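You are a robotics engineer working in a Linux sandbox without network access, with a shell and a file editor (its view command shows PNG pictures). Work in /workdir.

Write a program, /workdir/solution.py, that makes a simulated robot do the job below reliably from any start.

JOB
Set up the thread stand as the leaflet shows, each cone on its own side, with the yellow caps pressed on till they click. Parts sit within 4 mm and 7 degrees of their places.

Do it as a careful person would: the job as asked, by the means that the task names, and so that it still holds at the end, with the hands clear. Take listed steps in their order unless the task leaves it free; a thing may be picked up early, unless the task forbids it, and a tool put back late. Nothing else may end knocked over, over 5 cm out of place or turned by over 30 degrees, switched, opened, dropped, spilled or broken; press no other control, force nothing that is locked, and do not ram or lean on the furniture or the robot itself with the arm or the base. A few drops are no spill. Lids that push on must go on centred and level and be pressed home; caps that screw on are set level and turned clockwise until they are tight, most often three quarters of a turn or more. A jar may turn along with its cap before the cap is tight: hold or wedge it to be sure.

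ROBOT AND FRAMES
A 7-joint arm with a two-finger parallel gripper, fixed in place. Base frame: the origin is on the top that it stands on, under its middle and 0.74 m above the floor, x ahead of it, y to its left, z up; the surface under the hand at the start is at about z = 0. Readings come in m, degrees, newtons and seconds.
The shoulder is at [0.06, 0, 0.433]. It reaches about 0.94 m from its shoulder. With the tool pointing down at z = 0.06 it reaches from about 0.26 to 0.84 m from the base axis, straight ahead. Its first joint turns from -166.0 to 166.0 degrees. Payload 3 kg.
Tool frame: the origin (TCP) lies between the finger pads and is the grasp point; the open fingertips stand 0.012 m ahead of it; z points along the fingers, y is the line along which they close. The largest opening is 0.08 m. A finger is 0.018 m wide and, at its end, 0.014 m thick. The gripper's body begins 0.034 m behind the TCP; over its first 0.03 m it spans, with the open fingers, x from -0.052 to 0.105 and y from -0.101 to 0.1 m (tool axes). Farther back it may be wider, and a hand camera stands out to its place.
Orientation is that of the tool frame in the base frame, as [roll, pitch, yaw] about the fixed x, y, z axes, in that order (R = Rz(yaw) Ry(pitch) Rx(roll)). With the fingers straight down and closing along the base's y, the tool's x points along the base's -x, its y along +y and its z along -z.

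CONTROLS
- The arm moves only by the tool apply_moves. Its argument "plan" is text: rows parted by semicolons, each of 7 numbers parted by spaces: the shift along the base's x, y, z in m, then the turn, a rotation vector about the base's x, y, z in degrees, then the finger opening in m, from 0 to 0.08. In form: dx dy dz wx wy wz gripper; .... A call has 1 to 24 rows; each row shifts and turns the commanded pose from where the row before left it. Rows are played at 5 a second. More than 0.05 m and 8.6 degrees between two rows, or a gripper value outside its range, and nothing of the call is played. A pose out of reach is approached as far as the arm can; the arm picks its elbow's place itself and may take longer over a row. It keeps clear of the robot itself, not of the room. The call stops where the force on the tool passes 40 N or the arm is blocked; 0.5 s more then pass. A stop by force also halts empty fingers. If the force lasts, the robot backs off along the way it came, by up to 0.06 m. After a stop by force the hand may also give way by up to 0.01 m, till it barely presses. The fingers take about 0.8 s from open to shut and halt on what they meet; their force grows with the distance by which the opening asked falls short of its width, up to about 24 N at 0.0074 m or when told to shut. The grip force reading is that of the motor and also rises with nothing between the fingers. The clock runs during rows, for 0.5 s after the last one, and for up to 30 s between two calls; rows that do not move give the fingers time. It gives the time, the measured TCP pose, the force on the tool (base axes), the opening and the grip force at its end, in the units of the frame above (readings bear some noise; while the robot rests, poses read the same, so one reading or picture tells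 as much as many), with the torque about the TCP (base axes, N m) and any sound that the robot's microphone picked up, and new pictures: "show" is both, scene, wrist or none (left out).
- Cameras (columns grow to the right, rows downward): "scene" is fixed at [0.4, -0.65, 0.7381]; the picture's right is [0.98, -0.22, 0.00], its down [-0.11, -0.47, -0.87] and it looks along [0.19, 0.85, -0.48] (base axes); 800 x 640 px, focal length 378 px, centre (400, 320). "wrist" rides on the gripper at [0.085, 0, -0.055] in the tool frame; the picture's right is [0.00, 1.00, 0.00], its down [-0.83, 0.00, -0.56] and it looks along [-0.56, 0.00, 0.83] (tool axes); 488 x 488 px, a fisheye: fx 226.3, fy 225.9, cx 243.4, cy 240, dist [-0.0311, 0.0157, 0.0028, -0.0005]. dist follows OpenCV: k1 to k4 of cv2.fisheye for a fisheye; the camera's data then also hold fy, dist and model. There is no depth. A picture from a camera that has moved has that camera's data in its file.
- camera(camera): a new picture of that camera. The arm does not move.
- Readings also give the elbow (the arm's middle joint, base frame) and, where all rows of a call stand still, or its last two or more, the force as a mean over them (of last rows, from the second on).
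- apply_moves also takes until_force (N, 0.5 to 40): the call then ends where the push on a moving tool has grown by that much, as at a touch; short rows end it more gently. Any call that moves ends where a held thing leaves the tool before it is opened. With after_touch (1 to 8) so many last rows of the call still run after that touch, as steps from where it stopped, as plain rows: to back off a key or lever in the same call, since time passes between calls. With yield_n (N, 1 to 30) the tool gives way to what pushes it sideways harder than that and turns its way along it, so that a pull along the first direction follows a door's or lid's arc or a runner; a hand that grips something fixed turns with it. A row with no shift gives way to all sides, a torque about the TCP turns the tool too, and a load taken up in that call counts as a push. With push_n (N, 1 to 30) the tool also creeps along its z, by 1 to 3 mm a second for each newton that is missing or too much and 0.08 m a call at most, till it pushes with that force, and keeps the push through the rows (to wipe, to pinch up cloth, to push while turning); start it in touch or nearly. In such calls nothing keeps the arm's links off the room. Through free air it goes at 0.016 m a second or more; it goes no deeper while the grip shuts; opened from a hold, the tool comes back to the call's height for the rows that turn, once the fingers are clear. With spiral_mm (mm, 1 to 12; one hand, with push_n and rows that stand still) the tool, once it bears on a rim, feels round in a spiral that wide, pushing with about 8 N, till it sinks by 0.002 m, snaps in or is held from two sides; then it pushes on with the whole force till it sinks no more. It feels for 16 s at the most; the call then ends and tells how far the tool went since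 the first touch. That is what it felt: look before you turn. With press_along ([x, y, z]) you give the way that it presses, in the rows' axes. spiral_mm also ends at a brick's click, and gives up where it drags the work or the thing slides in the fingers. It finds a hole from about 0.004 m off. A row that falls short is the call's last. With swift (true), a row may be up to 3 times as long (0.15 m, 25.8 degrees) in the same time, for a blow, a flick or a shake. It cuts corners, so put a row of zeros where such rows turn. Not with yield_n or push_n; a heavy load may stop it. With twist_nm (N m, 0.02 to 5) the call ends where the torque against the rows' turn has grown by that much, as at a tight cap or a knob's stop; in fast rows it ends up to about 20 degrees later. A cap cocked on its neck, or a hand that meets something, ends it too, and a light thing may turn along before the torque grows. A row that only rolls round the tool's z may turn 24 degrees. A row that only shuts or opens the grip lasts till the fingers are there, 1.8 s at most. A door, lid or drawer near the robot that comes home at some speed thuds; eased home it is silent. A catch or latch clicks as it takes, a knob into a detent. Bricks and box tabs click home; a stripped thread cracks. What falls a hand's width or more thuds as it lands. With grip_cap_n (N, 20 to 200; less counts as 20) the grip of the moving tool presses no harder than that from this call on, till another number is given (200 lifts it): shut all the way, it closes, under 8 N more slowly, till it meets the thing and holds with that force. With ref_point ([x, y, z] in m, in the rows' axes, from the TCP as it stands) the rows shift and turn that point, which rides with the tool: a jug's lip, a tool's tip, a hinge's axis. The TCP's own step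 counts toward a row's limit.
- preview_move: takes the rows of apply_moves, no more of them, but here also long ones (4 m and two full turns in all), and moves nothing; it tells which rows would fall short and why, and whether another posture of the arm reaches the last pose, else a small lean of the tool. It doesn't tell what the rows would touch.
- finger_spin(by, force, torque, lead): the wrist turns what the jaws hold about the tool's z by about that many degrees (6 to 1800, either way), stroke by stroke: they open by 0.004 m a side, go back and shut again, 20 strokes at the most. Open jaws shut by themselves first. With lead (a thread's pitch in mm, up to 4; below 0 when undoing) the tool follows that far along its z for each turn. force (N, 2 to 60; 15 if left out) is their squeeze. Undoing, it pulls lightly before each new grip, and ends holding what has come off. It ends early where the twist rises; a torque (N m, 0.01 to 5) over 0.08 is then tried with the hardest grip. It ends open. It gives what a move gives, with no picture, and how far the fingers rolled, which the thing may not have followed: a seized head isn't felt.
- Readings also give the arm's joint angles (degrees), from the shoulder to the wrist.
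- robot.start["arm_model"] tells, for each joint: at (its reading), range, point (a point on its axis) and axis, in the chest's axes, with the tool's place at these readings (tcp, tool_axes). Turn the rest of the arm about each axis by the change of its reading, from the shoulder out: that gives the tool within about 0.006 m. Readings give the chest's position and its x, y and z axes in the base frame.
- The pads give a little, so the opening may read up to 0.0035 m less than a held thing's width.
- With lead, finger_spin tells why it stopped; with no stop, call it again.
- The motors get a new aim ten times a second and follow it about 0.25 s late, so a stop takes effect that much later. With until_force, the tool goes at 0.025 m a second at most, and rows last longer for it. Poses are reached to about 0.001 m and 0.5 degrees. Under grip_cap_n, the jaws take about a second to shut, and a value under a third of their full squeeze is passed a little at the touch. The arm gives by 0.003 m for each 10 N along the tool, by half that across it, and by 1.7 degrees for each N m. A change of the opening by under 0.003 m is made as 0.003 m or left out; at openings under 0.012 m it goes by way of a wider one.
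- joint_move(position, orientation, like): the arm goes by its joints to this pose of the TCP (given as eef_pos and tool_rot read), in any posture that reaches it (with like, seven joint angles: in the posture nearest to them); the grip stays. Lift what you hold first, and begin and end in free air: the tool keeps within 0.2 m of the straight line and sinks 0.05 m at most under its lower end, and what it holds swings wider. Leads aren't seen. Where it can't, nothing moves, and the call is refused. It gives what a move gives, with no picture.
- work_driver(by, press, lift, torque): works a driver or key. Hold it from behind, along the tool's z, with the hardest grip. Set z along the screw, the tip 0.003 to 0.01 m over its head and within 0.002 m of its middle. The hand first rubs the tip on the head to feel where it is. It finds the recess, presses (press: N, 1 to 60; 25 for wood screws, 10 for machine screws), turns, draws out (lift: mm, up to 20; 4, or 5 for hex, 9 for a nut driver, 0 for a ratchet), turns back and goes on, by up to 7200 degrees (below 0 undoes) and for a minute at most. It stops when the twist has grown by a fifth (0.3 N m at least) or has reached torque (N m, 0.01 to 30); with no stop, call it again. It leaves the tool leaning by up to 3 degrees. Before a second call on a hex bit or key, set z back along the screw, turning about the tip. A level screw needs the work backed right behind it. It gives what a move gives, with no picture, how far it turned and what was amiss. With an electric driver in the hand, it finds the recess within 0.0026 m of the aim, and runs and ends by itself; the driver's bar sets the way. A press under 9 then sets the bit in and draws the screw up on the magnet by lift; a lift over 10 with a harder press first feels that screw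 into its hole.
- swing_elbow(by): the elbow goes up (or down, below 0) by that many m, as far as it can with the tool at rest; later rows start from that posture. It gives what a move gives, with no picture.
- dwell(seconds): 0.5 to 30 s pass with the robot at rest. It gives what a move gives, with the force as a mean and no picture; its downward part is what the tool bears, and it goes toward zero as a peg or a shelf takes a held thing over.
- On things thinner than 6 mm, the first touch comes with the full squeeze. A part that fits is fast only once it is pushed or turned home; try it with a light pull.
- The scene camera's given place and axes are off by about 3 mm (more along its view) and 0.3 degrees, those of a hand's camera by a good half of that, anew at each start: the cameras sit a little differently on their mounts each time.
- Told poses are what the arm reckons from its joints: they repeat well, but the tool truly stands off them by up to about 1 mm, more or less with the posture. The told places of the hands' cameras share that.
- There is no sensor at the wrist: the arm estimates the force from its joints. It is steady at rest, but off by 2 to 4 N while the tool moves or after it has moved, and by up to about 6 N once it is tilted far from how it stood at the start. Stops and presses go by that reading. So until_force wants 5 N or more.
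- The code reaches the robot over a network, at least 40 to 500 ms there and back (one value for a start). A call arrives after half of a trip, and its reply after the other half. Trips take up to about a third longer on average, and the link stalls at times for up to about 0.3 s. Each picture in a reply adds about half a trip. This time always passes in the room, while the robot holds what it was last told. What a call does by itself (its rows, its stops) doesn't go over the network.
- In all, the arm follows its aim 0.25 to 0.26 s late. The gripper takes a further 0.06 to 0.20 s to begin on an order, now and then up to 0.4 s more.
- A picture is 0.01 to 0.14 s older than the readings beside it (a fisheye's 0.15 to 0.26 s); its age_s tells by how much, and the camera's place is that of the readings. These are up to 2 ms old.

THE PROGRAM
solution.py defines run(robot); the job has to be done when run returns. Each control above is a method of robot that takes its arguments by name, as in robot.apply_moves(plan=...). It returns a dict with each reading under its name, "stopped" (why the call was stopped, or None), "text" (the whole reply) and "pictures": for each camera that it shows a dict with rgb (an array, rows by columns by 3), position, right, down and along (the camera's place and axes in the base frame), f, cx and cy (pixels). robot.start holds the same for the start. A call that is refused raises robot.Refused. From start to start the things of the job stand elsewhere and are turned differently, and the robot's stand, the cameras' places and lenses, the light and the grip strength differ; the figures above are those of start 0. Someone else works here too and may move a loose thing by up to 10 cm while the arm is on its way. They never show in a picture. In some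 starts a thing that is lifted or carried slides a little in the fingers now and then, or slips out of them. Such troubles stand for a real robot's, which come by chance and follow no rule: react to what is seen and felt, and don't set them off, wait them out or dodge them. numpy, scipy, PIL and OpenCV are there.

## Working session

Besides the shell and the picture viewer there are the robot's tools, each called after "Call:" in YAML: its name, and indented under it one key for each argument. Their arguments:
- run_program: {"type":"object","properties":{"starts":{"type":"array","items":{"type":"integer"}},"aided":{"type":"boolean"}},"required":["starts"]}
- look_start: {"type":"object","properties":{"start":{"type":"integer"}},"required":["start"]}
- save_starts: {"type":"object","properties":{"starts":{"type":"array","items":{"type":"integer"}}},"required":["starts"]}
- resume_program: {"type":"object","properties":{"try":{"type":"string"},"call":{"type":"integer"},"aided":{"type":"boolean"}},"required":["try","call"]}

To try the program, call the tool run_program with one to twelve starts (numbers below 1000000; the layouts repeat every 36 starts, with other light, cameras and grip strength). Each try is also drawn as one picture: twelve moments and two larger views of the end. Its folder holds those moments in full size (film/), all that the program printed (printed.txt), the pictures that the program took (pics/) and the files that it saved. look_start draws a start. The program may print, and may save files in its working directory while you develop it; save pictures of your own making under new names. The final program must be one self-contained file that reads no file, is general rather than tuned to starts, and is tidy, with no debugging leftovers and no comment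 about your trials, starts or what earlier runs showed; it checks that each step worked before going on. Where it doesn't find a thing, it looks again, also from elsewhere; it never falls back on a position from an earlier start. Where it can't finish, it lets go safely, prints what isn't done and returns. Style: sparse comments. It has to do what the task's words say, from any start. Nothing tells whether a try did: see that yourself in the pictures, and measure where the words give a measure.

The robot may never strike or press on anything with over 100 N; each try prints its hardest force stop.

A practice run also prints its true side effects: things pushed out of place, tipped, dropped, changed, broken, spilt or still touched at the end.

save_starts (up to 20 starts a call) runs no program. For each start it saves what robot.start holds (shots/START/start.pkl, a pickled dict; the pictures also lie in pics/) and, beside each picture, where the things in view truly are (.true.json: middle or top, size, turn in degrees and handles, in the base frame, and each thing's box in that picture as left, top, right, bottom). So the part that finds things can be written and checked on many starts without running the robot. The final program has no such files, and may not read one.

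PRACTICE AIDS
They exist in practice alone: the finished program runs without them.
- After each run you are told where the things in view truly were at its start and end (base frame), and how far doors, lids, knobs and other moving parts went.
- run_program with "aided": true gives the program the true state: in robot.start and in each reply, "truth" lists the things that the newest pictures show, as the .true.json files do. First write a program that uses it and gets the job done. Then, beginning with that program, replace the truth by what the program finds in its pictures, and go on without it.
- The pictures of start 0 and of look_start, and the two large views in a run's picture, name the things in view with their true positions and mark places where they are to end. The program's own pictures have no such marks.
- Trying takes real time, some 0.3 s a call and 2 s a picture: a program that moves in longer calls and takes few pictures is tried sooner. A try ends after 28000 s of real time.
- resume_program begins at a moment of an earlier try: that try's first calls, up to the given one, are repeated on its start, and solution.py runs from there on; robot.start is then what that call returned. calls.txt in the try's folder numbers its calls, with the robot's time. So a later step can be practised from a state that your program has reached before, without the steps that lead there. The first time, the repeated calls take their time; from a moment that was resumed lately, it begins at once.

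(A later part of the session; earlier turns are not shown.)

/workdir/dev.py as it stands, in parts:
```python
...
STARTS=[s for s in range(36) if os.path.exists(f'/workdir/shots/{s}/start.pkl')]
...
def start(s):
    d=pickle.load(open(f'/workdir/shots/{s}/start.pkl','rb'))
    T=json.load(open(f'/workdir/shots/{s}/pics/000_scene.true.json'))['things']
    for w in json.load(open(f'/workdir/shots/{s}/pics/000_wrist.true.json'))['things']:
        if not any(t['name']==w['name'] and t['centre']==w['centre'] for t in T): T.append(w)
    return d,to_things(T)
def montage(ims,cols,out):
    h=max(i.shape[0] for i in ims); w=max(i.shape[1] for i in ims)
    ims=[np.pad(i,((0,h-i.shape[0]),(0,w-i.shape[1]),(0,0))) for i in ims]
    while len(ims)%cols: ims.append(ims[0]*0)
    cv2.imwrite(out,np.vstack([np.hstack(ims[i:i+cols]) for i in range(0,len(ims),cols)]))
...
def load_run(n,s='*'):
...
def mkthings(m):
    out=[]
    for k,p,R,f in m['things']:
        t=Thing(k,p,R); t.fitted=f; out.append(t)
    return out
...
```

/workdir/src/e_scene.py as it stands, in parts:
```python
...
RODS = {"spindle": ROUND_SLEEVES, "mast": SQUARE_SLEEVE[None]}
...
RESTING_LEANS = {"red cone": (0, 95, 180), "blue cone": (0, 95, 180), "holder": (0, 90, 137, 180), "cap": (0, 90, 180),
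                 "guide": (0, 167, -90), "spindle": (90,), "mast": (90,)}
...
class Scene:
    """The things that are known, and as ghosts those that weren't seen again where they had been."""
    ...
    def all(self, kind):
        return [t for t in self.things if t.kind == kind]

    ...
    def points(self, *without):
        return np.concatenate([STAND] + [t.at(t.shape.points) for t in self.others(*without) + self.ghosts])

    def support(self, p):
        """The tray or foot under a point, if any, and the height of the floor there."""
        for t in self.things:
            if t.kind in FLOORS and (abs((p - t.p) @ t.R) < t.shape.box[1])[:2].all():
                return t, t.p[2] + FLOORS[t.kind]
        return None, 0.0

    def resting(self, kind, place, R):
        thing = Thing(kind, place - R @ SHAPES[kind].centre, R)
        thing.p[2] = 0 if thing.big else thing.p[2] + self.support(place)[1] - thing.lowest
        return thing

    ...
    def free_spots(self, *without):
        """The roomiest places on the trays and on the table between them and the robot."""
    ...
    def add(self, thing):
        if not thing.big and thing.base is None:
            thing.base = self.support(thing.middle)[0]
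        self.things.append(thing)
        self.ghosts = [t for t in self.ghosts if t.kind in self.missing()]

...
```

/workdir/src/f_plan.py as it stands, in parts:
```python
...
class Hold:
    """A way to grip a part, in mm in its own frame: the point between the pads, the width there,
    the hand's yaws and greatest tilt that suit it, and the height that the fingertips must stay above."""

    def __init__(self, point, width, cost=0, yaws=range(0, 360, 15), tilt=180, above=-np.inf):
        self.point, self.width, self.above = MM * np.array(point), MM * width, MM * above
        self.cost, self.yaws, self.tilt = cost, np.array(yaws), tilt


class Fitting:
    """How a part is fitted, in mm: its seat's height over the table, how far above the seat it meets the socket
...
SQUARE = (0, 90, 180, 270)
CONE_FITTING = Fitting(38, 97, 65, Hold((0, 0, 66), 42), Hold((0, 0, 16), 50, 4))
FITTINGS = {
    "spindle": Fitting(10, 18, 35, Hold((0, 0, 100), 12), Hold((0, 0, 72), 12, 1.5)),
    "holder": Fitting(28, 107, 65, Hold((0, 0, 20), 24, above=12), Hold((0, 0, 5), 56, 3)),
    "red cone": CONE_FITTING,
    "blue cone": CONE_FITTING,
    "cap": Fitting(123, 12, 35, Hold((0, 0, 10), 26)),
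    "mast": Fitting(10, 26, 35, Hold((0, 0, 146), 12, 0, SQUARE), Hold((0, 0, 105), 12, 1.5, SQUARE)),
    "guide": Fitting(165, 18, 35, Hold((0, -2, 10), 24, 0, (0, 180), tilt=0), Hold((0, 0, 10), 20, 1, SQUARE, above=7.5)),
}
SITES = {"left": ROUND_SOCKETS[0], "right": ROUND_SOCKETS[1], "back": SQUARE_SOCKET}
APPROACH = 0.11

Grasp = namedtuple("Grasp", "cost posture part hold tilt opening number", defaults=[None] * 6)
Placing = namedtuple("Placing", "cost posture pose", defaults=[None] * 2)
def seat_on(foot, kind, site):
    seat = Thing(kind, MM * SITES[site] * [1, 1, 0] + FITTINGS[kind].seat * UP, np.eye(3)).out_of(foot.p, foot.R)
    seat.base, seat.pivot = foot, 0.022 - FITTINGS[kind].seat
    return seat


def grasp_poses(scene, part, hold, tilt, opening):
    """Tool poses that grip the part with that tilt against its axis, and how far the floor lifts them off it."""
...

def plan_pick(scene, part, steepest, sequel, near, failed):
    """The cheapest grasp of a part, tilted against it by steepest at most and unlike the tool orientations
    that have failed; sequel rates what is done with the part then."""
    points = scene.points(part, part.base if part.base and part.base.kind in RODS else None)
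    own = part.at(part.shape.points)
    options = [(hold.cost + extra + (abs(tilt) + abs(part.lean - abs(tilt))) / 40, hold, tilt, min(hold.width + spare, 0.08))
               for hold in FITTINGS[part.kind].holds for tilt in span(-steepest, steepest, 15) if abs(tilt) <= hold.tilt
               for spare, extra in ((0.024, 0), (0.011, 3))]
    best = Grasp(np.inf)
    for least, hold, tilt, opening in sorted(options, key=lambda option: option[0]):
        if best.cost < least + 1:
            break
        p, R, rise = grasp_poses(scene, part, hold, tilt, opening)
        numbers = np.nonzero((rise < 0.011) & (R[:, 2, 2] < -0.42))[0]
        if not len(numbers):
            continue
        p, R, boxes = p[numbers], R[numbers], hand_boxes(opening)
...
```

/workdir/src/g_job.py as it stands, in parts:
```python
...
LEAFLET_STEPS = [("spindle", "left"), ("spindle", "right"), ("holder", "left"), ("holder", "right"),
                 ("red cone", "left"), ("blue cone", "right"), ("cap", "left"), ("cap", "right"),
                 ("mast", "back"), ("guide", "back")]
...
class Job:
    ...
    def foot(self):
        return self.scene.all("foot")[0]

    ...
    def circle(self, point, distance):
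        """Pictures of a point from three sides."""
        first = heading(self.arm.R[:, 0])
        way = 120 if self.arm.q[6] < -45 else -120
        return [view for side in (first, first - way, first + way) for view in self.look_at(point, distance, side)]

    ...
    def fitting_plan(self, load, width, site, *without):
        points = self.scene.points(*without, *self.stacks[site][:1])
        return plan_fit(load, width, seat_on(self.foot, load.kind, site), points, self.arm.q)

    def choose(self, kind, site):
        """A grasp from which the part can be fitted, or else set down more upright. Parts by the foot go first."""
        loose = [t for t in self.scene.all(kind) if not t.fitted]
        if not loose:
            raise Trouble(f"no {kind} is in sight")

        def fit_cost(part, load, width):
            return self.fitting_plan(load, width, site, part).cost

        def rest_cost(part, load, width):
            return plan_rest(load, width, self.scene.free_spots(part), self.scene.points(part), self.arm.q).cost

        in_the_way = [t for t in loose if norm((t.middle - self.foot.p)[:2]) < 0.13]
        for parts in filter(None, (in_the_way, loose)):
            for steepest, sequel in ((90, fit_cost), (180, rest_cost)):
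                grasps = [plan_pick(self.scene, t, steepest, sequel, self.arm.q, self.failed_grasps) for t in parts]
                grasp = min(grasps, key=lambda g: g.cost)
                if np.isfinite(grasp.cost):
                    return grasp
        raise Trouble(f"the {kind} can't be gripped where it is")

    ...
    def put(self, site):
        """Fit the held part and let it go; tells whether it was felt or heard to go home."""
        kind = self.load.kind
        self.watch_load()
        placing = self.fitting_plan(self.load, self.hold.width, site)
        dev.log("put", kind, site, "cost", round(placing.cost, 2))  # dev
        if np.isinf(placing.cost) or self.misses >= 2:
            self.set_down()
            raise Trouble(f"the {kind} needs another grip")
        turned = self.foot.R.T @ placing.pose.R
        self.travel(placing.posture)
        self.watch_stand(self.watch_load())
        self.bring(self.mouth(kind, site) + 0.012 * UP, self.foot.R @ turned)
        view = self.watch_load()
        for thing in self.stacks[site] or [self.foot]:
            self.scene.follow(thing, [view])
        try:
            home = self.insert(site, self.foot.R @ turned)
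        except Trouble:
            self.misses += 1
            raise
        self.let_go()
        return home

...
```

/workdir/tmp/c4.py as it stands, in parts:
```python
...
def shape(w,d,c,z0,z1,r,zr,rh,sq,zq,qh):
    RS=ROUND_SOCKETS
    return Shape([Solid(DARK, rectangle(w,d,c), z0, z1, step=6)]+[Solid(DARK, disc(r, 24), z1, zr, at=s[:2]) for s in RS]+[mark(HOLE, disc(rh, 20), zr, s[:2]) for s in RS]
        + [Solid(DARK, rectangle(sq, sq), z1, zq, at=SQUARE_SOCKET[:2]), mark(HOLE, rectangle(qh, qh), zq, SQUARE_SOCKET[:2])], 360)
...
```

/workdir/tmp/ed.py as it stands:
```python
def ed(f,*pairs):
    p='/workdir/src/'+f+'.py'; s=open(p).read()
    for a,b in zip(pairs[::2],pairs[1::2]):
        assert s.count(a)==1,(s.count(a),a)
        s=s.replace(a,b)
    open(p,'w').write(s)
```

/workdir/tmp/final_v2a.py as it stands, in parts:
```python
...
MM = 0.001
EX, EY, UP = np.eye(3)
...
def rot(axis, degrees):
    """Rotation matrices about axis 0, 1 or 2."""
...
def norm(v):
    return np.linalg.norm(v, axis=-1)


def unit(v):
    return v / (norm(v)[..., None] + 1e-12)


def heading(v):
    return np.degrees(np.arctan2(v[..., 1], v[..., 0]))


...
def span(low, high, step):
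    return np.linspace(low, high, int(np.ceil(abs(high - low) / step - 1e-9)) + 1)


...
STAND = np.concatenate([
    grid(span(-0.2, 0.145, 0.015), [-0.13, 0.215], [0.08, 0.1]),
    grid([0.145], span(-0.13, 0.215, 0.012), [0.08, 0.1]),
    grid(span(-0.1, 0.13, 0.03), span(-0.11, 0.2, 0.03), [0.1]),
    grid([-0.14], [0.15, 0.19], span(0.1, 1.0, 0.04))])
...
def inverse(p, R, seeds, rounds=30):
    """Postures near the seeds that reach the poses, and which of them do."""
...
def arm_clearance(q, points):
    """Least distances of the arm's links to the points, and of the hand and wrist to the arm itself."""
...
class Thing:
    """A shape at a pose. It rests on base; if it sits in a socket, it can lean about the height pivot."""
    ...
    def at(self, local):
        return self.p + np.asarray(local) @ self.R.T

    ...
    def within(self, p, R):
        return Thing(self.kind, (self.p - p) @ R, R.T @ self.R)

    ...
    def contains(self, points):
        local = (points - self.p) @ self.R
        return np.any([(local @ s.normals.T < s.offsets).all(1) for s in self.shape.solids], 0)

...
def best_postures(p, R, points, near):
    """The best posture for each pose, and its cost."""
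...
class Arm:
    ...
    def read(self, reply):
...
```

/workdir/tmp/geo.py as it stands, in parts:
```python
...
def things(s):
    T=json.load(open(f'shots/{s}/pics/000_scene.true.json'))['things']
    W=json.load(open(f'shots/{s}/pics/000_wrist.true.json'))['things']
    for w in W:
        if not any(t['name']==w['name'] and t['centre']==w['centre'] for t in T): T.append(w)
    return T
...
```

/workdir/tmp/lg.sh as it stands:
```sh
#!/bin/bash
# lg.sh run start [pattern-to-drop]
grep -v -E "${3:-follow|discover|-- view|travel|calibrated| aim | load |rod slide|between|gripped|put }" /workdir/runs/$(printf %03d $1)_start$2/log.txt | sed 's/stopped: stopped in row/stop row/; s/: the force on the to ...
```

View /workdir/runs/019_start6/film.png

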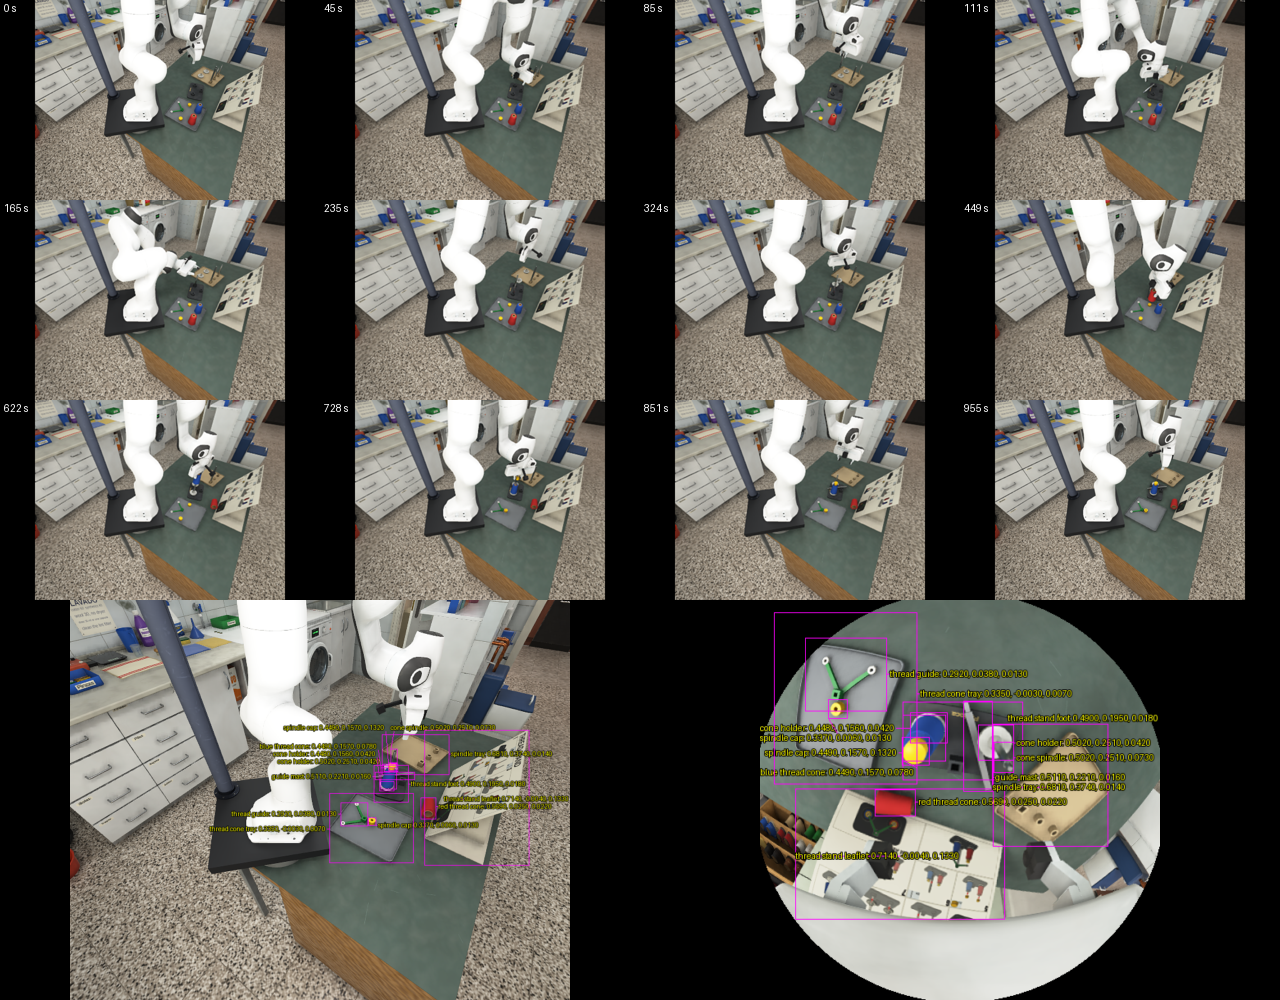

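```bash
cd /workdir; grep -l -i -E "left the tool|slip" runs/*/log.txt runs/*/printed.txt; for f in runs/011_start3 runs/012_start2; do grep -i -B7 -A3 -E "left the tool|slip|thud" $f/log.txt | cut -c1-130 | head -24; done; grep -h " slid " runs/01[0-9]*/log.txt | cut -c1-110 | head -20;  tmp/lg.sh 19 4 'follow.*[0-9] *$|discover.*False|calibrated| aim | load |rod slide|between|stop row|held' | cut -c1-140 | tail -28 | head -20
```

```text
runs/011_start3/log.txt
runs/012_start2/log.txt
runs/014_start5/log.txt
runs/016_start2/log.txt
 283.4 c139    between blue cone 0.77 err  -0.4   0.0   0.3 lean 0.0/0
 285.6 c140 gripped 0.0398 in tool [ 0.3 -0.5 65.8]
 288.6 c142 -- view 49 tcp [0.632 0.423 0.121] cpu 20
 288.6 c142    held blue cone 0.76 err   0.3  -0.2   0.8 lean 0.2/0
 288.6 c142 load [ 0.4 -0.1 65.8] [-0.003 -0.002 -1.   ] 0.0398
 288.6 c142 put blue cone right cost 0.07 yaw 285
 288.6 c142 travel 1 [ 22.  18.  -0. 121.   0.  41. -44.]
 290.6 c143    stopped: the held thing left the tool; the commanded pose is now the measured one
 290.6 c143 TROUBLE the arm was stopped on its way
 177.9 c95    follow spindle tray 0.75 err   0.9  -1.2  -0.1 yaw -0.0 lean 0.0/0
 177.9 c95    follow holder 0.54 err   0.5   0.6   0.0 lean 0.0/0
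 177.9 c95    follow holder 0.49 err  -0.1   1.4   0.1 lean 0.0/0
 177.9 c95    aim holder 0.00 err   0.4   0.6   0.0 lean 0.0/0
 181.8 c97 -- view 33 tcp [0.085 0.267 0.03 ] cpu 19
 181.8 c97    between holder 0.52 err   1.1   0.9   0.0 lean 0.0/0
 183.4 c98 gripped 0.0228 in tool [ 7.3  0.6 24.6]
 184.8 c99    stopped: stopped in row 4: the held thing left the tool; the commanded pose is now the measured one
 184.8 c99 TROUBLE the holder didn't come along [0.085 0.267 0.066]
 188.0 c101 travel 2 [ 81.  -2.   0. 156.   4.  46.   5.]
 195.6 c104 -- view 34 tcp [0.104 0.325 0.219] cpu 19
--
 342.4 c193 -- view 63 tcp [0.474 0.229 0.158] cpu 23
 342.4 c193    held cap 0.60 err  -0.5   0.6   0.3 lean 0.4/2
 342.4 c193 load [ 2.   0.4 12.6] [-0.09   0.004 -0.996] 0.0249
 342.4 c193    follow foot 0.69 err   1.7   0.8   0.2 yaw -0.1 lean 0.0/0
 345.4 c195    stopped: stopped in row 4: the force on the tool changed by as much as was asked; the commanded pose now lies on th
 345.4 c195 entered 11.4 of 0.011 short 0.0 [-1.2 -0.2  2.7]
 346.6 c196 TROUBLE the cap won't go on [0.474 0.228 0.183]
 348.2 c197    SOUND heard: thud
 349.6 c198 travel 1 [ 29.   6.   0. 146.   0.  27.   3.]
 352.9 c200 -- view 64 tcp [0.458 0.22  0.227] cpu 24
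 352.9 c200 travel 1 [ 27.   9.   0. 143.  -0.  28. -89.]
  68.6 c32      slid spindle 0.65 err   4.3   1.6  -3.8 lean 1.6/0
 110.1 c61      slid spindle 0.33 err  -1.1   0.3  -3.0 lean 4.5/1
 115.2 c66      slid spindle 0.29 err   4.3  -1.6  -1.5 lean 6.6/5
 115.2 c66      slid spindle 0.32 err   3.3  -1.5   0.9 lean 9.6/5
 132.9 c82      slid spindle 0.29 err  14.7  -3.3   0.2 lean 12.5/4
 291.3 c192      slid cap 0.88 err   2.4  -0.8  -1.7 lean 5.9/0
 291.3 c192      slid cap 0.90 err   4.6  -1.4  -3.5 lean 0.4/0
 164.3 c89      slid holder 0.71 err  -0.1  -0.2   0.4 lean 0.4/0
 354.7 c201      slid cap 0.80 err  -0.9  -1.8   1.2 lean 6.1/1
 378.0 c218      slid cap 0.84 err   0.2  -2.2   1.6 lean 11.5/2
 293.5 c168      slid cap 0.84 err  -1.8  -0.8   1.3 lean 10.3/0
 296.4 c160      slid cap 0.68 err  -1.2   0.4   0.7 lean 2.8/0
 320.2 c177      slid cap 0.63 err  -1.5   0.2   0.1 lean 2.6/1
 385.9 c241      slid guide 0.64 err  -0.0   0.4   0.1 yaw -1.4 lean 2.3/0
 468.3 c273      slid guide 0.50 err  -2.0  -3.1   2.6 yaw  2.6 lean 10.2/0
 309.6 c168 -- view 56 tcp [ 0.271 -0.355  0.187] cpu 37
 309.6 c168    on site holder 0.95 err  -0.1   0.7  -0.5 lean 0.3/0 -0.5
 309.6 c168 pick holder cost 2.94 tilt 0.0 hold [ 0.  0. 20.] 0.048 lean 0
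 310.7 c169 travel 3 [ -73.   11.    8.  169.  -80.    1. -105.]
 319.4 c173 -- view 57 tcp [ 0.24  -0.179  0.138] cpu 37
 323.6 c175 -- view 58 tcp [ 0.241 -0.178  0.073] cpu 37
 327.0 c177 -- view 59 tcp [ 0.241 -0.178  0.028] cpu 37
 328.4 c178 gripped 0.0241 in tool [ 0.5  0.3 23.5]
 330.9 c180 -- view 60 tcp [ 0.241 -0.178  0.078] cpu 37
 330.9 c180 put holder right cost 0.21
 330.9 c180 TROUBLE there is no free way for the arm [ 0.241 -0.178  0.078]
 334.9 c182 TROUBLE there is no free way for the arm [ 0.241 -0.178  0.098]
 339.1 c184 TROUBLE there is no free way for the arm [ 0.241 -0.178  0.118]
 342.3 c186 travel 2 [ -39.  -21.   -0.  160.   -0.   41. -109.]
 342.3 c186 TROUBLE the arm refused a move (it found no way there; nothing moved) [ 0.241 -0.178  0.138]
 344.9 c188 travel 2 [ -39.  -21.    0.  160.    0.   41. -109.]
 344.9 c188 TROUBLE the arm refused a move (it found no way there; nothing moved) [ 0.241 -0.179  0.15 ]
 346.9 c190 travel 2 [ -39.  -21.    0.  160.    0.   41. -109.]
 346.9 c190 TROUBLE the arm refused a move (it found no way there; nothing moved) [ 0.241 -0.179  0.15 ]
 348.9 c192 travel 2 [ -39.  -21.    0.  160.    0.   41. -109.]
```

```bash
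cd /workdir; cat > tmp/r1.py <<'E'
exec(open('dev.py').read())
np.set_printoptions(precision=3,suppress=True,linewidth=150)
ms=load_run(19,4); m=ms[max(ms)]; print(max(ms),m['p'],m['load'])
print(open('runs/019_start4/calls.txt').read().split('\n')[175:192])
sc=Scene(); sc.things=mkthings(m); pts=sc.points()
q0=np.array([ -73.,11.,8.,169.,-80.,1.,-105.])
for z in (0.138,0.078,0.028,0.15):
    q,ok=inverse(np.array([[.241,-.178,z]]),m['R'][None],q0[None]); print(z,q,ok,arm_clearance(q,pts))
    print('  best',best_postures(np.array([[.241,-.178,z]]),m['R'][None],pts,q0))
E
python3 tmp/r1.py; grep -n "joint angles" -r runs/019_start4 | head -3
```

```text
60 [ 0.241 -0.178  0.077] ('holder', array([0.   , 0.   , 0.024]), array([[ 0.498, -0.867,  0.   ],
       [-0.867, -0.498, -0.   ],
       [ 0.   ,  0.   , -1.   ]]))
['176 326.2 s apply_moves', '177 327.0 s apply_moves', '178 328.4 s apply_moves', '179 330.0 s apply_moves', '180 330.9 s apply_moves', '181 333.5 s apply_moves', '182 334.9 s apply_moves', '183 337.7 s apply_moves', '184 339.1 s apply_moves', '185 340.9 s apply_moves', '186 342.3 s apply_moves', '187 343.7 s apply_moves', '188 344.9 s apply_moves', '189 346.0 s apply_moves', '190 346.9 s apply_moves', '191 348.1 s apply_moves', '192 348.9 s apply_moves']
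0.138 [[ -72.947   10.703    7.857  169.206  -80.482    1.273 -104.644]] [ True] (array([0.123]), array([0.02]))
  best (array([[-97.564,  34.592,  65.34 , 163.447,  90.681, -30.88 , 112.547]]), array([5.336]))
0.078 [[ -74.91    28.772   11.096  154.839 -121.458    6.     -63.456]] [ True] (array([0.083]), array([0.091]))
  best (array([[-134.53 ,   52.611,   52.901,  162.137, -113.042,   43.336,  -95.255]]), array([1.57]))
0.028 [[ -78.951   40.556   14.726  148.583 -130.907   12.365  -55.981]] [ True] (array([0.065]), array([0.106]))
  best (array([[-122.932,   56.877,   41.572,  155.303, -121.539,   40.491,  -87.99 ]]), array([1.146]))
0.15 [[ -78.141    5.709   15.202  173.803  -62.11     1.468 -120.808]] [ True] (array([0.132]), array([0.008]))
  best (array([[ -22.858,    5.162,   -4.505,  174.   ,   58.533,    0.675, -205.774]]), array([inf]))
runs/019_start4/solution.py:863:        self.q = np.array(reply["joint angles"], float)
```

```bash
cd /workdir; cat > tmp/t6.py <<'E'
# feasibility of grasps for moved (mode m) or fallen (mode f) parts
exec(open('dev.py').read())
import sys,pickle
class FakeArm: q=np.array([0,0,0,120,0,60,0.])
mode=sys.argv[1]; N=int(sys.argv[2]); rng=np.random.default_rng(int(sys.argv[3]))
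def full(s):
    d,T=start(s); have={t.kind for t in T}
    def get(k): return [t for t in T if t.kind==k]
    if 'spindle tray' not in have:
        m=get('mast')[0]; T.append(Thing('spindle tray',(m.p-m.R@[.07,.07,0])*[1,1,0],m.R))
    if 'cone tray' not in have:
        m=get('red cone')[0]; T.append(Thing('cone tray',(m.p-m.R@[.055,.07,0])*[1,1,0],m.R))
    if 'leaflet' not in have:
        a,b=get('spindle tray')[0].p,get('cone tray')[0].p; u=unit(b-a); n=np.cross(UP,u); c=(a+b)/2
        if n@c<0: n=-n
        T.append(Thing('leaflet',c+.28*n,rot(2,heading(n)-90)))
    return T
def job_at(s,k):
    T=full(s); j=Job.__new__(Job); j.arm=FakeArm(); j.scene=Scene(); j.stacks={x:[] for x in SITES}; j.load=None; j.failed_grasps=[]
    for t in sorted(T,key=lambda t:not t.big): j.scene.add(t)
    for kind,site in LEAFLET_STEPS[:k]:
        j.scene.things.remove([t for t in j.scene.all(kind) if not t.fitted][0])
        seat=seat_on(j.foot,kind,site); seat.fitted=True; j.stacks[site].append(seat); j.scene.things.append(seat)
    return j
def case(rng,mode):
    while True:
        s=int(rng.choice(STARTS)); k=int(rng.integers(10)); kind,site=LEAFLET_STEPS[k]
        if mode=='m' and kind in RODS: continue
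        j=job_at(s,k); sc=j.scene; loose=[t for t in sc.all(kind) if not t.fitted]; part=loose[0]
        for t in loose: sc.things.remove(t)
        for _ in range(30):
            if mode=='m':
                th=Thing(kind,part.p+rot(2,rng.uniform(0,360))@[rng.uniform(.04,.1),0,0],part.R)
                if sc.support(th.middle)[0] is not part.base: continue
            else:
                u=rng.uniform()**2; c=part.p*(1-u)+u*j.foot.p+np.r_[rng.normal(0,.05,2),0]; c[2]=0
                th=sc.resting(kind,c,rot(2,rng.uniform(0,360))@rot(0,rng.choice([l for l in RESTING_LEANS[kind] if l not in(137,-90)])))
            own=th.at(np.vstack([th.shape.points,th.shape.core])); own[:,2]=np.maximum(own[:,2],th.lowest+.001)
            if any(t.contains(own).any() or th.contains(t.at(t.shape.points)+[0,0,-.0005]).any() for t in sc.things) or norm(STAND[:,None,:2]-own[:,:2]).min()<.01 or (th.p[0]<.145 and -.13<th.p[1]<.215): continue
            if mode=='m':
                pts=np.vstack([t.at(t.shape.points) for t in sc.things if not t.big])
                if norm(pts[:,None]-own).min()<.004: continue
            sc.add(th); return s,k,j,th
if __name__=='__main__':
    res={}
    for i in range(N):
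        s,k,j,th=case(np.random.default_rng([int(sys.argv[3]),i]),mode); kind,site=LEAFLET_STEPS[k]; t0=time.time()
        try:
            g=j.choose(kind,site); p,R,_=(v[g.number] for v in grasp_poses(j.scene,th,g.hold,g.tilt,g.opening))
            r='fit' if np.isfinite(j.fitting_plan(th.within(p,R),g.hold.width,site,th).cost) else 'rest'
        except Trouble: r='NONE'
        key=(kind.split()[-1],int(round(th.lean))); res.setdefault(key,{}).setdefault(r,[]).append(i)
        if r=='NONE': print(i,'start',s,LEAFLET_STEPS[k],'lean',round(th.lean),'at',np.round(th.middle,3),'on',th.base and th.base.kind,'foot',np.round((th.middle-j.foot.p)@j.foot.R,2)[:2],'%.0fs'%(time.time()-t0),flush=True)
    for k in sorted(res): print(k,{r:len(v) for r,v in res[k].items()})
E
export OMP_NUM_THREADS=1 OPENBLAS_NUM_THREADS=1; (python3 tmp/t6.py m 250 1 > tmp/o_m.txt 2>&1 &); timeout 560 python3 tmp/t6.py f 150 1 > tmp/o_f.txt 2>&1; cat tmp/o_m.txt tmp/o_f.txt
```

```text
117 start 23 ('cap', 'right') lean 0 at [0.844 0.376 0.012] on cone tray foot [ 0.36 -0.14] 0s
170 start 28 ('cap', 'right') lean 0 at [ 0.374 -0.102  0.012] on cone tray foot [0.31 0.17] 0s
221 start 10 ('cap', 'right') lean 0 at [ 0.182 -0.082  0.012] on cone tray foot [ 0.35 -0.06] 0s
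229 start 21 ('cap', 'right') lean 0 at [0.274 0.83  0.012] on cone tray foot [0.37 0.07] 1s
('cap', 0) {'fit': 65, 'NONE': 4}
('cone', 0) {'fit': 74}
('guide', 0) {'fit': 32}
('holder', 0) {'fit': 75}
3 start 15 ('spindle', 'left') lean 90 at [0.312 0.077 0.01 ] on spindle tray foot [-0.22  0.11] 0s
13 start 9 ('guide', 'back') lean 167 at [0.769 0.331 0.01 ] on cone tray foot [ 0.23 -0.13] 0s
15 start 9 ('guide', 'back') lean 167 at [0.57  0.216 0.016] on foot foot [0.05 0.01] 0s
18 start 15 ('spindle', 'left') lean 90 at [0.215 0.024 0.01 ] on spindle tray foot [-0.32  0.14] 0s
32 start 21 ('spindle', 'right') lean 90 at [0.238 0.2   0.01 ] on spindle tray foot [-0.26  0.04] 0s
42 start 23 ('guide', 'back') lean 167 at [0.717 0.375 0.01 ] on cone tray foot [ 0.28 -0.05] 0s
47 start 31 ('spindle', 'left') lean 90 at [ 0.659 -0.195  0.006] on None foot [-0.17 -0.04] 0s
50 start 30 ('spindle', 'left') lean 90 at [0.3   0.751 0.01 ] on spindle tray foot [-0.36 -0.02] 0s
63 start 24 ('cap', 'right') lean 90 at [ 0.475 -0.247  0.023] on foot foot [-0.01 -0.03] 0s
74 start 24 ('cap', 'right') lean 90 at [ 0.188 -0.254  0.017] on cone tray foot [ 0.27 -0.03] 0s
75 start 19 ('spindle', 'left') lean 90 at [0.804 0.332 0.01 ] on spindle tray foot [-0.31  0.07] 1s
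83 start 14 ('guide', 'back') lean 167 at [ 0.337 -0.057  0.01 ] on cone tray foot [0.3  0.04] 0s
87 start 27 ('spindle', 'right') lean 90 at [0.464 0.071 0.006] on None foot [-0.14 -0.03] 0s
90 start 17 ('spindle', 'left') lean 90 at [ 0.718 -0.409  0.006] on None foot [-0.25  0.12] 0s
91 start 23 ('cap', 'right') lean 90 at [0.766 0.34  0.017] on cone tray foot [ 0.28 -0.11] 0s
98 start 3 ('spindle', 'left') lean 90 at [0.349 0.063 0.01 ] on spindle tray foot [-0.19  0.15] 0s
99 start 20 ('mast', 'back') lean 90 at [0.422 0.088 0.006] on None foot [-0.12  0.01] 1s
101 start 26 ('spindle', 'right') lean 90 at [0.823 0.205 0.006] on None foot [-0.22  0.19] 0s
102 start 21 ('spindle', 'left') lean 90 at [0.229 0.29  0.006] on None foot [-0.17  0.05] 0s
104 start 19 ('mast', 'back') lean 90 at [0.729 0.14  0.006] on None foot [-0.11  0.14] 0s
108 start 2 ('guide', 'back') lean 167 at [0.513 0.077 0.006] on None foot [ 0.1  -0.17] 0s
109 start 5 ('mast', 'back') lean 90 at [0.244 0.445 0.016] on foot foot [-0.05 -0.05] 1s
110 start 35 ('cap', 'left') lean 0 at [ 0.319 -0.285  0.019] on foot foot [0.08 0.  ] 1s
114 start 4 ('guide', 'back') lean 167 at [ 0.239 -0.634  0.01 ] on cone tray foot [0.21 0.07] 0s
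116 start 32 ('spindle', 'right') lean 90 at [0.686 0.199 0.006] on None foot [-0.17  0.14] 0s
122 start 29 ('spindle', 'left') lean 90 at [0.355 0.009 0.01 ] on spindle tray foot [-0.18  0.05] 0s
129 start 26 ('spindle', 'left') lean 90 at [0.723 0.319 0.01 ] on spindle tray foot [-0.25  0.04] 0s
130 start 17 ('guide', 'back') lean 167 at [ 0.377 -0.266  0.016] on foot foot [ 0.09 -0.01] 0s
141 start 4 ('mast', 'back') lean 90 at [ 0.305 -0.317  0.006] on None foot [-0.11  0.  ] 1s
149 start 5 ('mast', 'back') lean 90 at [0.354 0.454 0.016] on foot foot [-0.07  0.05] 1s
('cap', 0) {'fit': 9, 'NONE': 1}
('cap', 90) {'fit': 5, 'NONE': 3}
('cap', 180) {'rest': 8}
('cone', 0) {'fit': 14}
('cone', 95) {'rest': 1, 'fit': 8}
('cone', 180) {'rest': 16}
('guide', 0) {'fit': 4}
('guide', 167) {'NONE': 7}
('holder', 0) {'fit': 5}
('holder', 90) {'fit': 13, 'rest': 5}
('holder', 180) {'rest': 10}
('mast', 90) {'fit': 5, 'NONE': 5, 'rest': 2}
('spindle', 90) {'NONE': 14, 'fit': 11, 'rest': 4}
```

```bash
cd /workdir; python3 - <<'E'
exec(open('/workdir/tmp/ed.py').read())
ed('f_plan','''    the hand's yaws and greatest tilt that suit it, and the height that the fingertips must stay above."""

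    def __init__(self, point, width, cost=0, yaws=range(0, 360, 15), tilt=180, above=-np.inf):
        self.point, self.width, self.above = MM * np.array(point), MM * width, MM * above
        self.cost, self.yaws, self.tilt = cost, np.array(yaws), tilt
''','''    the hand's yaws and range of tilts that suit it, and the height that the fingertips must stay above.
    A makeshift hold only serves to move the part to a better place."""

    def __init__(self, point, width, cost=0, yaws=range(0, 360, 15), tilts=(0, 180), above=-np.inf, makeshift=False):
        self.point, self.width, self.above = MM * np.array(point), MM * width, MM * above
        self.cost, self.yaws, self.tilts, self.makeshift = cost, np.array(yaws), tilts, makeshift


def makeshifts(heights, width, **options):
    return [Hold((0, 0, z), width, 3, makeshift=True, **options) for z in heights]
''',
'''    "spindle": Fitting(10, 18, 35, Hold((0, 0, 100), 12), Hold((0, 0, 72), 12, 1.5)),
''','''    "spindle": Fitting(10, 18, 35, Hold((0, 0, 100), 12), Hold((0, 0, 72), 12, 1.5), *makeshifts((4, 25, 50, 111), 12)),
''',
'''Hold((0, 0, 16), 50, 4))''','''Hold((0, 0, 16), 50, 4), *makeshifts((2,), 52))''',
'''    "cap": Fitting(123, 12, 35, Hold((0, 0, 10), 26)),
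    "mast": Fitting(10, 26, 35, Hold((0, 0, 146), 12, 0, SQUARE), Hold((0, 0, 105), 12, 1.5, SQUARE)),
    "guide": Fitting(165, 18, 35, Hold((0, -2, 10), 24, 0, (0, 180), tilt=0), Hold((0, 0, 10), 20, 1, SQUARE, above=7.5)),
''','''    "cap": Fitting(123, 12, 35, Hold((0, 0, 10), 26), *makeshifts((-6, 23), 26, tilts=(0, 180))),
    "mast": Fitting(10, 26, 35, Hold((0, 0, 146), 12, 0, SQUARE), Hold((0, 0, 105), 12, 1.5, SQUARE),
                    *makeshifts((4, 25, 50, 78, 125), 12, yaws=SQUARE), *makeshifts((168,), 8, yaws=SQUARE)),
    "guide": Fitting(165, 18, 35, Hold((0, -2, 10), 24, 0, (0, 180), (0, 0)), Hold((0, 0, 10), 20, 1, SQUARE, above=7.5),
                     Hold((0, -3, 6), 26, 0, (0, 180), (120, 180), makeshift=True)),
''',
'''def plan_pick(scene, part, steepest, sequel, near, failed):
    """The cheapest grasp of a part, tilted against it by steepest at most and unlike the tool orientations
    that have failed; sequel rates what is done with the part then."""
''','''def plan_pick(scene, part, for_fitting, sequel, near, failed):
    """The cheapest grasp of a part, unlike the tool orientations that have failed; sequel rates what follows it."""
''',
'''               for hold in FITTINGS[part.kind].holds for tilt in span(-steepest, steepest, 15) if abs(tilt) <= hold.tilt
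               for spare, extra in ((0.024, 0), (0.011, 3))]
''','''               for hold in FITTINGS[part.kind].holds for tilt in span(-180, 180, 15) for spare, extra in SPARE_OPENINGS
               if hold.tilts[0] <= abs(tilt) <= hold.tilts[1] and not (for_fitting and (hold.makeshift or abs(tilt) > 90))]
''',
'''APPROACH = 0.11
''','''APPROACH = 0.11
SPARE_OPENINGS = ((0.024, 0), (0.011, 3), (0.006, 6))
''')
ed('g_job','''            for steepest, sequel in ((90, fit_cost), (180, rest_cost)):
                grasps = [plan_pick(self.scene, t, steepest, sequel, self.arm.q, self.failed_grasps) for t in parts]
''','''            for sequel in (fit_cost, rest_cost):
                grasps = [plan_pick(self.scene, t, sequel is fit_cost, sequel, self.arm.q, self.failed_grasps) for t in parts]
''',
'''or self.misses >= 2:''','''or self.hold.makeshift or self.misses >= 2:''')
E
sed -i "s/r='fit' if np/r='fit' if not g.hold.makeshift and np/" tmp/t6.py
export OMP_NUM_THREADS=1 OPENBLAS_NUM_THREADS=1; (python3 tmp/t6.py m 250 1 > tmp/o_m.txt 2>&1 &); timeout 560 python3 tmp/t6.py f 150 1 > tmp/o_f.txt 2>&1; cat tmp/o_m.txt tmp/o_f.txt
```

```text
117 start 23 ('cap', 'right') lean 0 at [0.844 0.376 0.012] on cone tray foot [ 0.36 -0.14] 1s
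221 start 10 ('cap', 'right') lean 0 at [ 0.182 -0.082  0.012] on cone tray foot [ 0.35 -0.06] 1s
229 start 21 ('cap', 'right') lean 0 at [0.274 0.83  0.012] on cone tray foot [0.37 0.07] 2s
('cap', 0) {'fit': 66, 'NONE': 3}
('cone', 0) {'fit': 74}
('guide', 0) {'fit': 32}
('holder', 0) {'fit': 75}
15 start 9 ('guide', 'back') lean 167 at [0.57  0.216 0.016] on foot foot [0.05 0.01] 0s
47 start 31 ('spindle', 'left') lean 90 at [ 0.659 -0.195  0.006] on None foot [-0.17 -0.04] 1s
50 start 30 ('spindle', 'left') lean 90 at [0.3   0.751 0.01 ] on spindle tray foot [-0.36 -0.02] 1s
63 start 24 ('cap', 'right') lean 90 at [ 0.475 -0.247  0.023] on foot foot [-0.01 -0.03] 1s
75 start 19 ('spindle', 'left') lean 90 at [0.804 0.332 0.01 ] on spindle tray foot [-0.31  0.07] 2s
90 start 17 ('spindle', 'left') lean 90 at [ 0.718 -0.409  0.006] on None foot [-0.25  0.12] 1s
```

```bash
cd /workdir; cat > tmp/t7.py <<'E'
exec(open('tmp/t6.py').read().split("if __name__")[0])
ims=[]
for i in map(int,sys.argv[4:]):
    s,k,j,th=case(np.random.default_rng([int(sys.argv[3]),i]),mode); t0=time.time()
    g=plan_pick(j.scene,th,False,lambda *a:0,j.arm.q,[]); t1=time.time()
    im=np.full((400,400,3),255,np.uint8); c=th.middle
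    def px(p): return (int(200+(p[0]-c[0])*900),int(200-(p[1]-c[1])*900))
    pts=j.scene.points(th)
    for p in pts[np.argsort(pts[:,2])]: v=min(p[2]/.15,1); cv2.circle(im,px(p),1,(int(200*(1-v)),int(200*(1-v)),int(200*(1-v)+255*v)),-1)
    for p in th.at(th.shape.points): cv2.circle(im,px(p),2,(255,0,0),-1)
    cv2.line(im,px(c),px(c-unit(c*[1,1,0])*.03),(0,160,0),1)
    cv2.putText(im,'%d %s r=%.2f pick %.1f'%(i,th.kind,norm(c[:2]),g.cost),(3,14),0,.5,(0,0,0),1); ims.append(im)
    print(i,th.kind,g.cost,g.tilt,g.hold and g.hold.point,len(j.scene.free_spots(th)),'%.1fs'%(t1-t0))
montage(ims,4,'tmp/m.png')
E
export OMP_NUM_THREADS=1 OPENBLAS_NUM_THREADS=1; python3 tmp/t7.py m 0 1 117 221 229;  python3 tmp/t7.py f 0 1 15 47 50 63 75 90 91 98 99 101 102 104
```

```text
117 cap inf None None 10 0.3s
221 cap inf None None 10 0.3s
229 cap inf None None 10 0.8s
15 guide inf None None 10 0.1s
47 spindle inf None None 7 0.9s
50 spindle inf None None 2 0.9s
63 cap inf None None 10 0.5s
75 spindle inf None None 3 1.3s
90 spindle inf None None 9 0.9s
91 cap 12.881875513270035 -90.0 [0.   0.   0.01] 10 0.5s
98 spindle 10.60723775563029 90.0 [0.    0.    0.025] 6 0.6s
99 mast 6.786384447356424 -75.0 [0.    0.    0.004] 10 0.3s
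101 spindle inf None None 3 0.9s
102 spindle inf None None 6 0.9s
104 mast inf None None 10 1.3s
```

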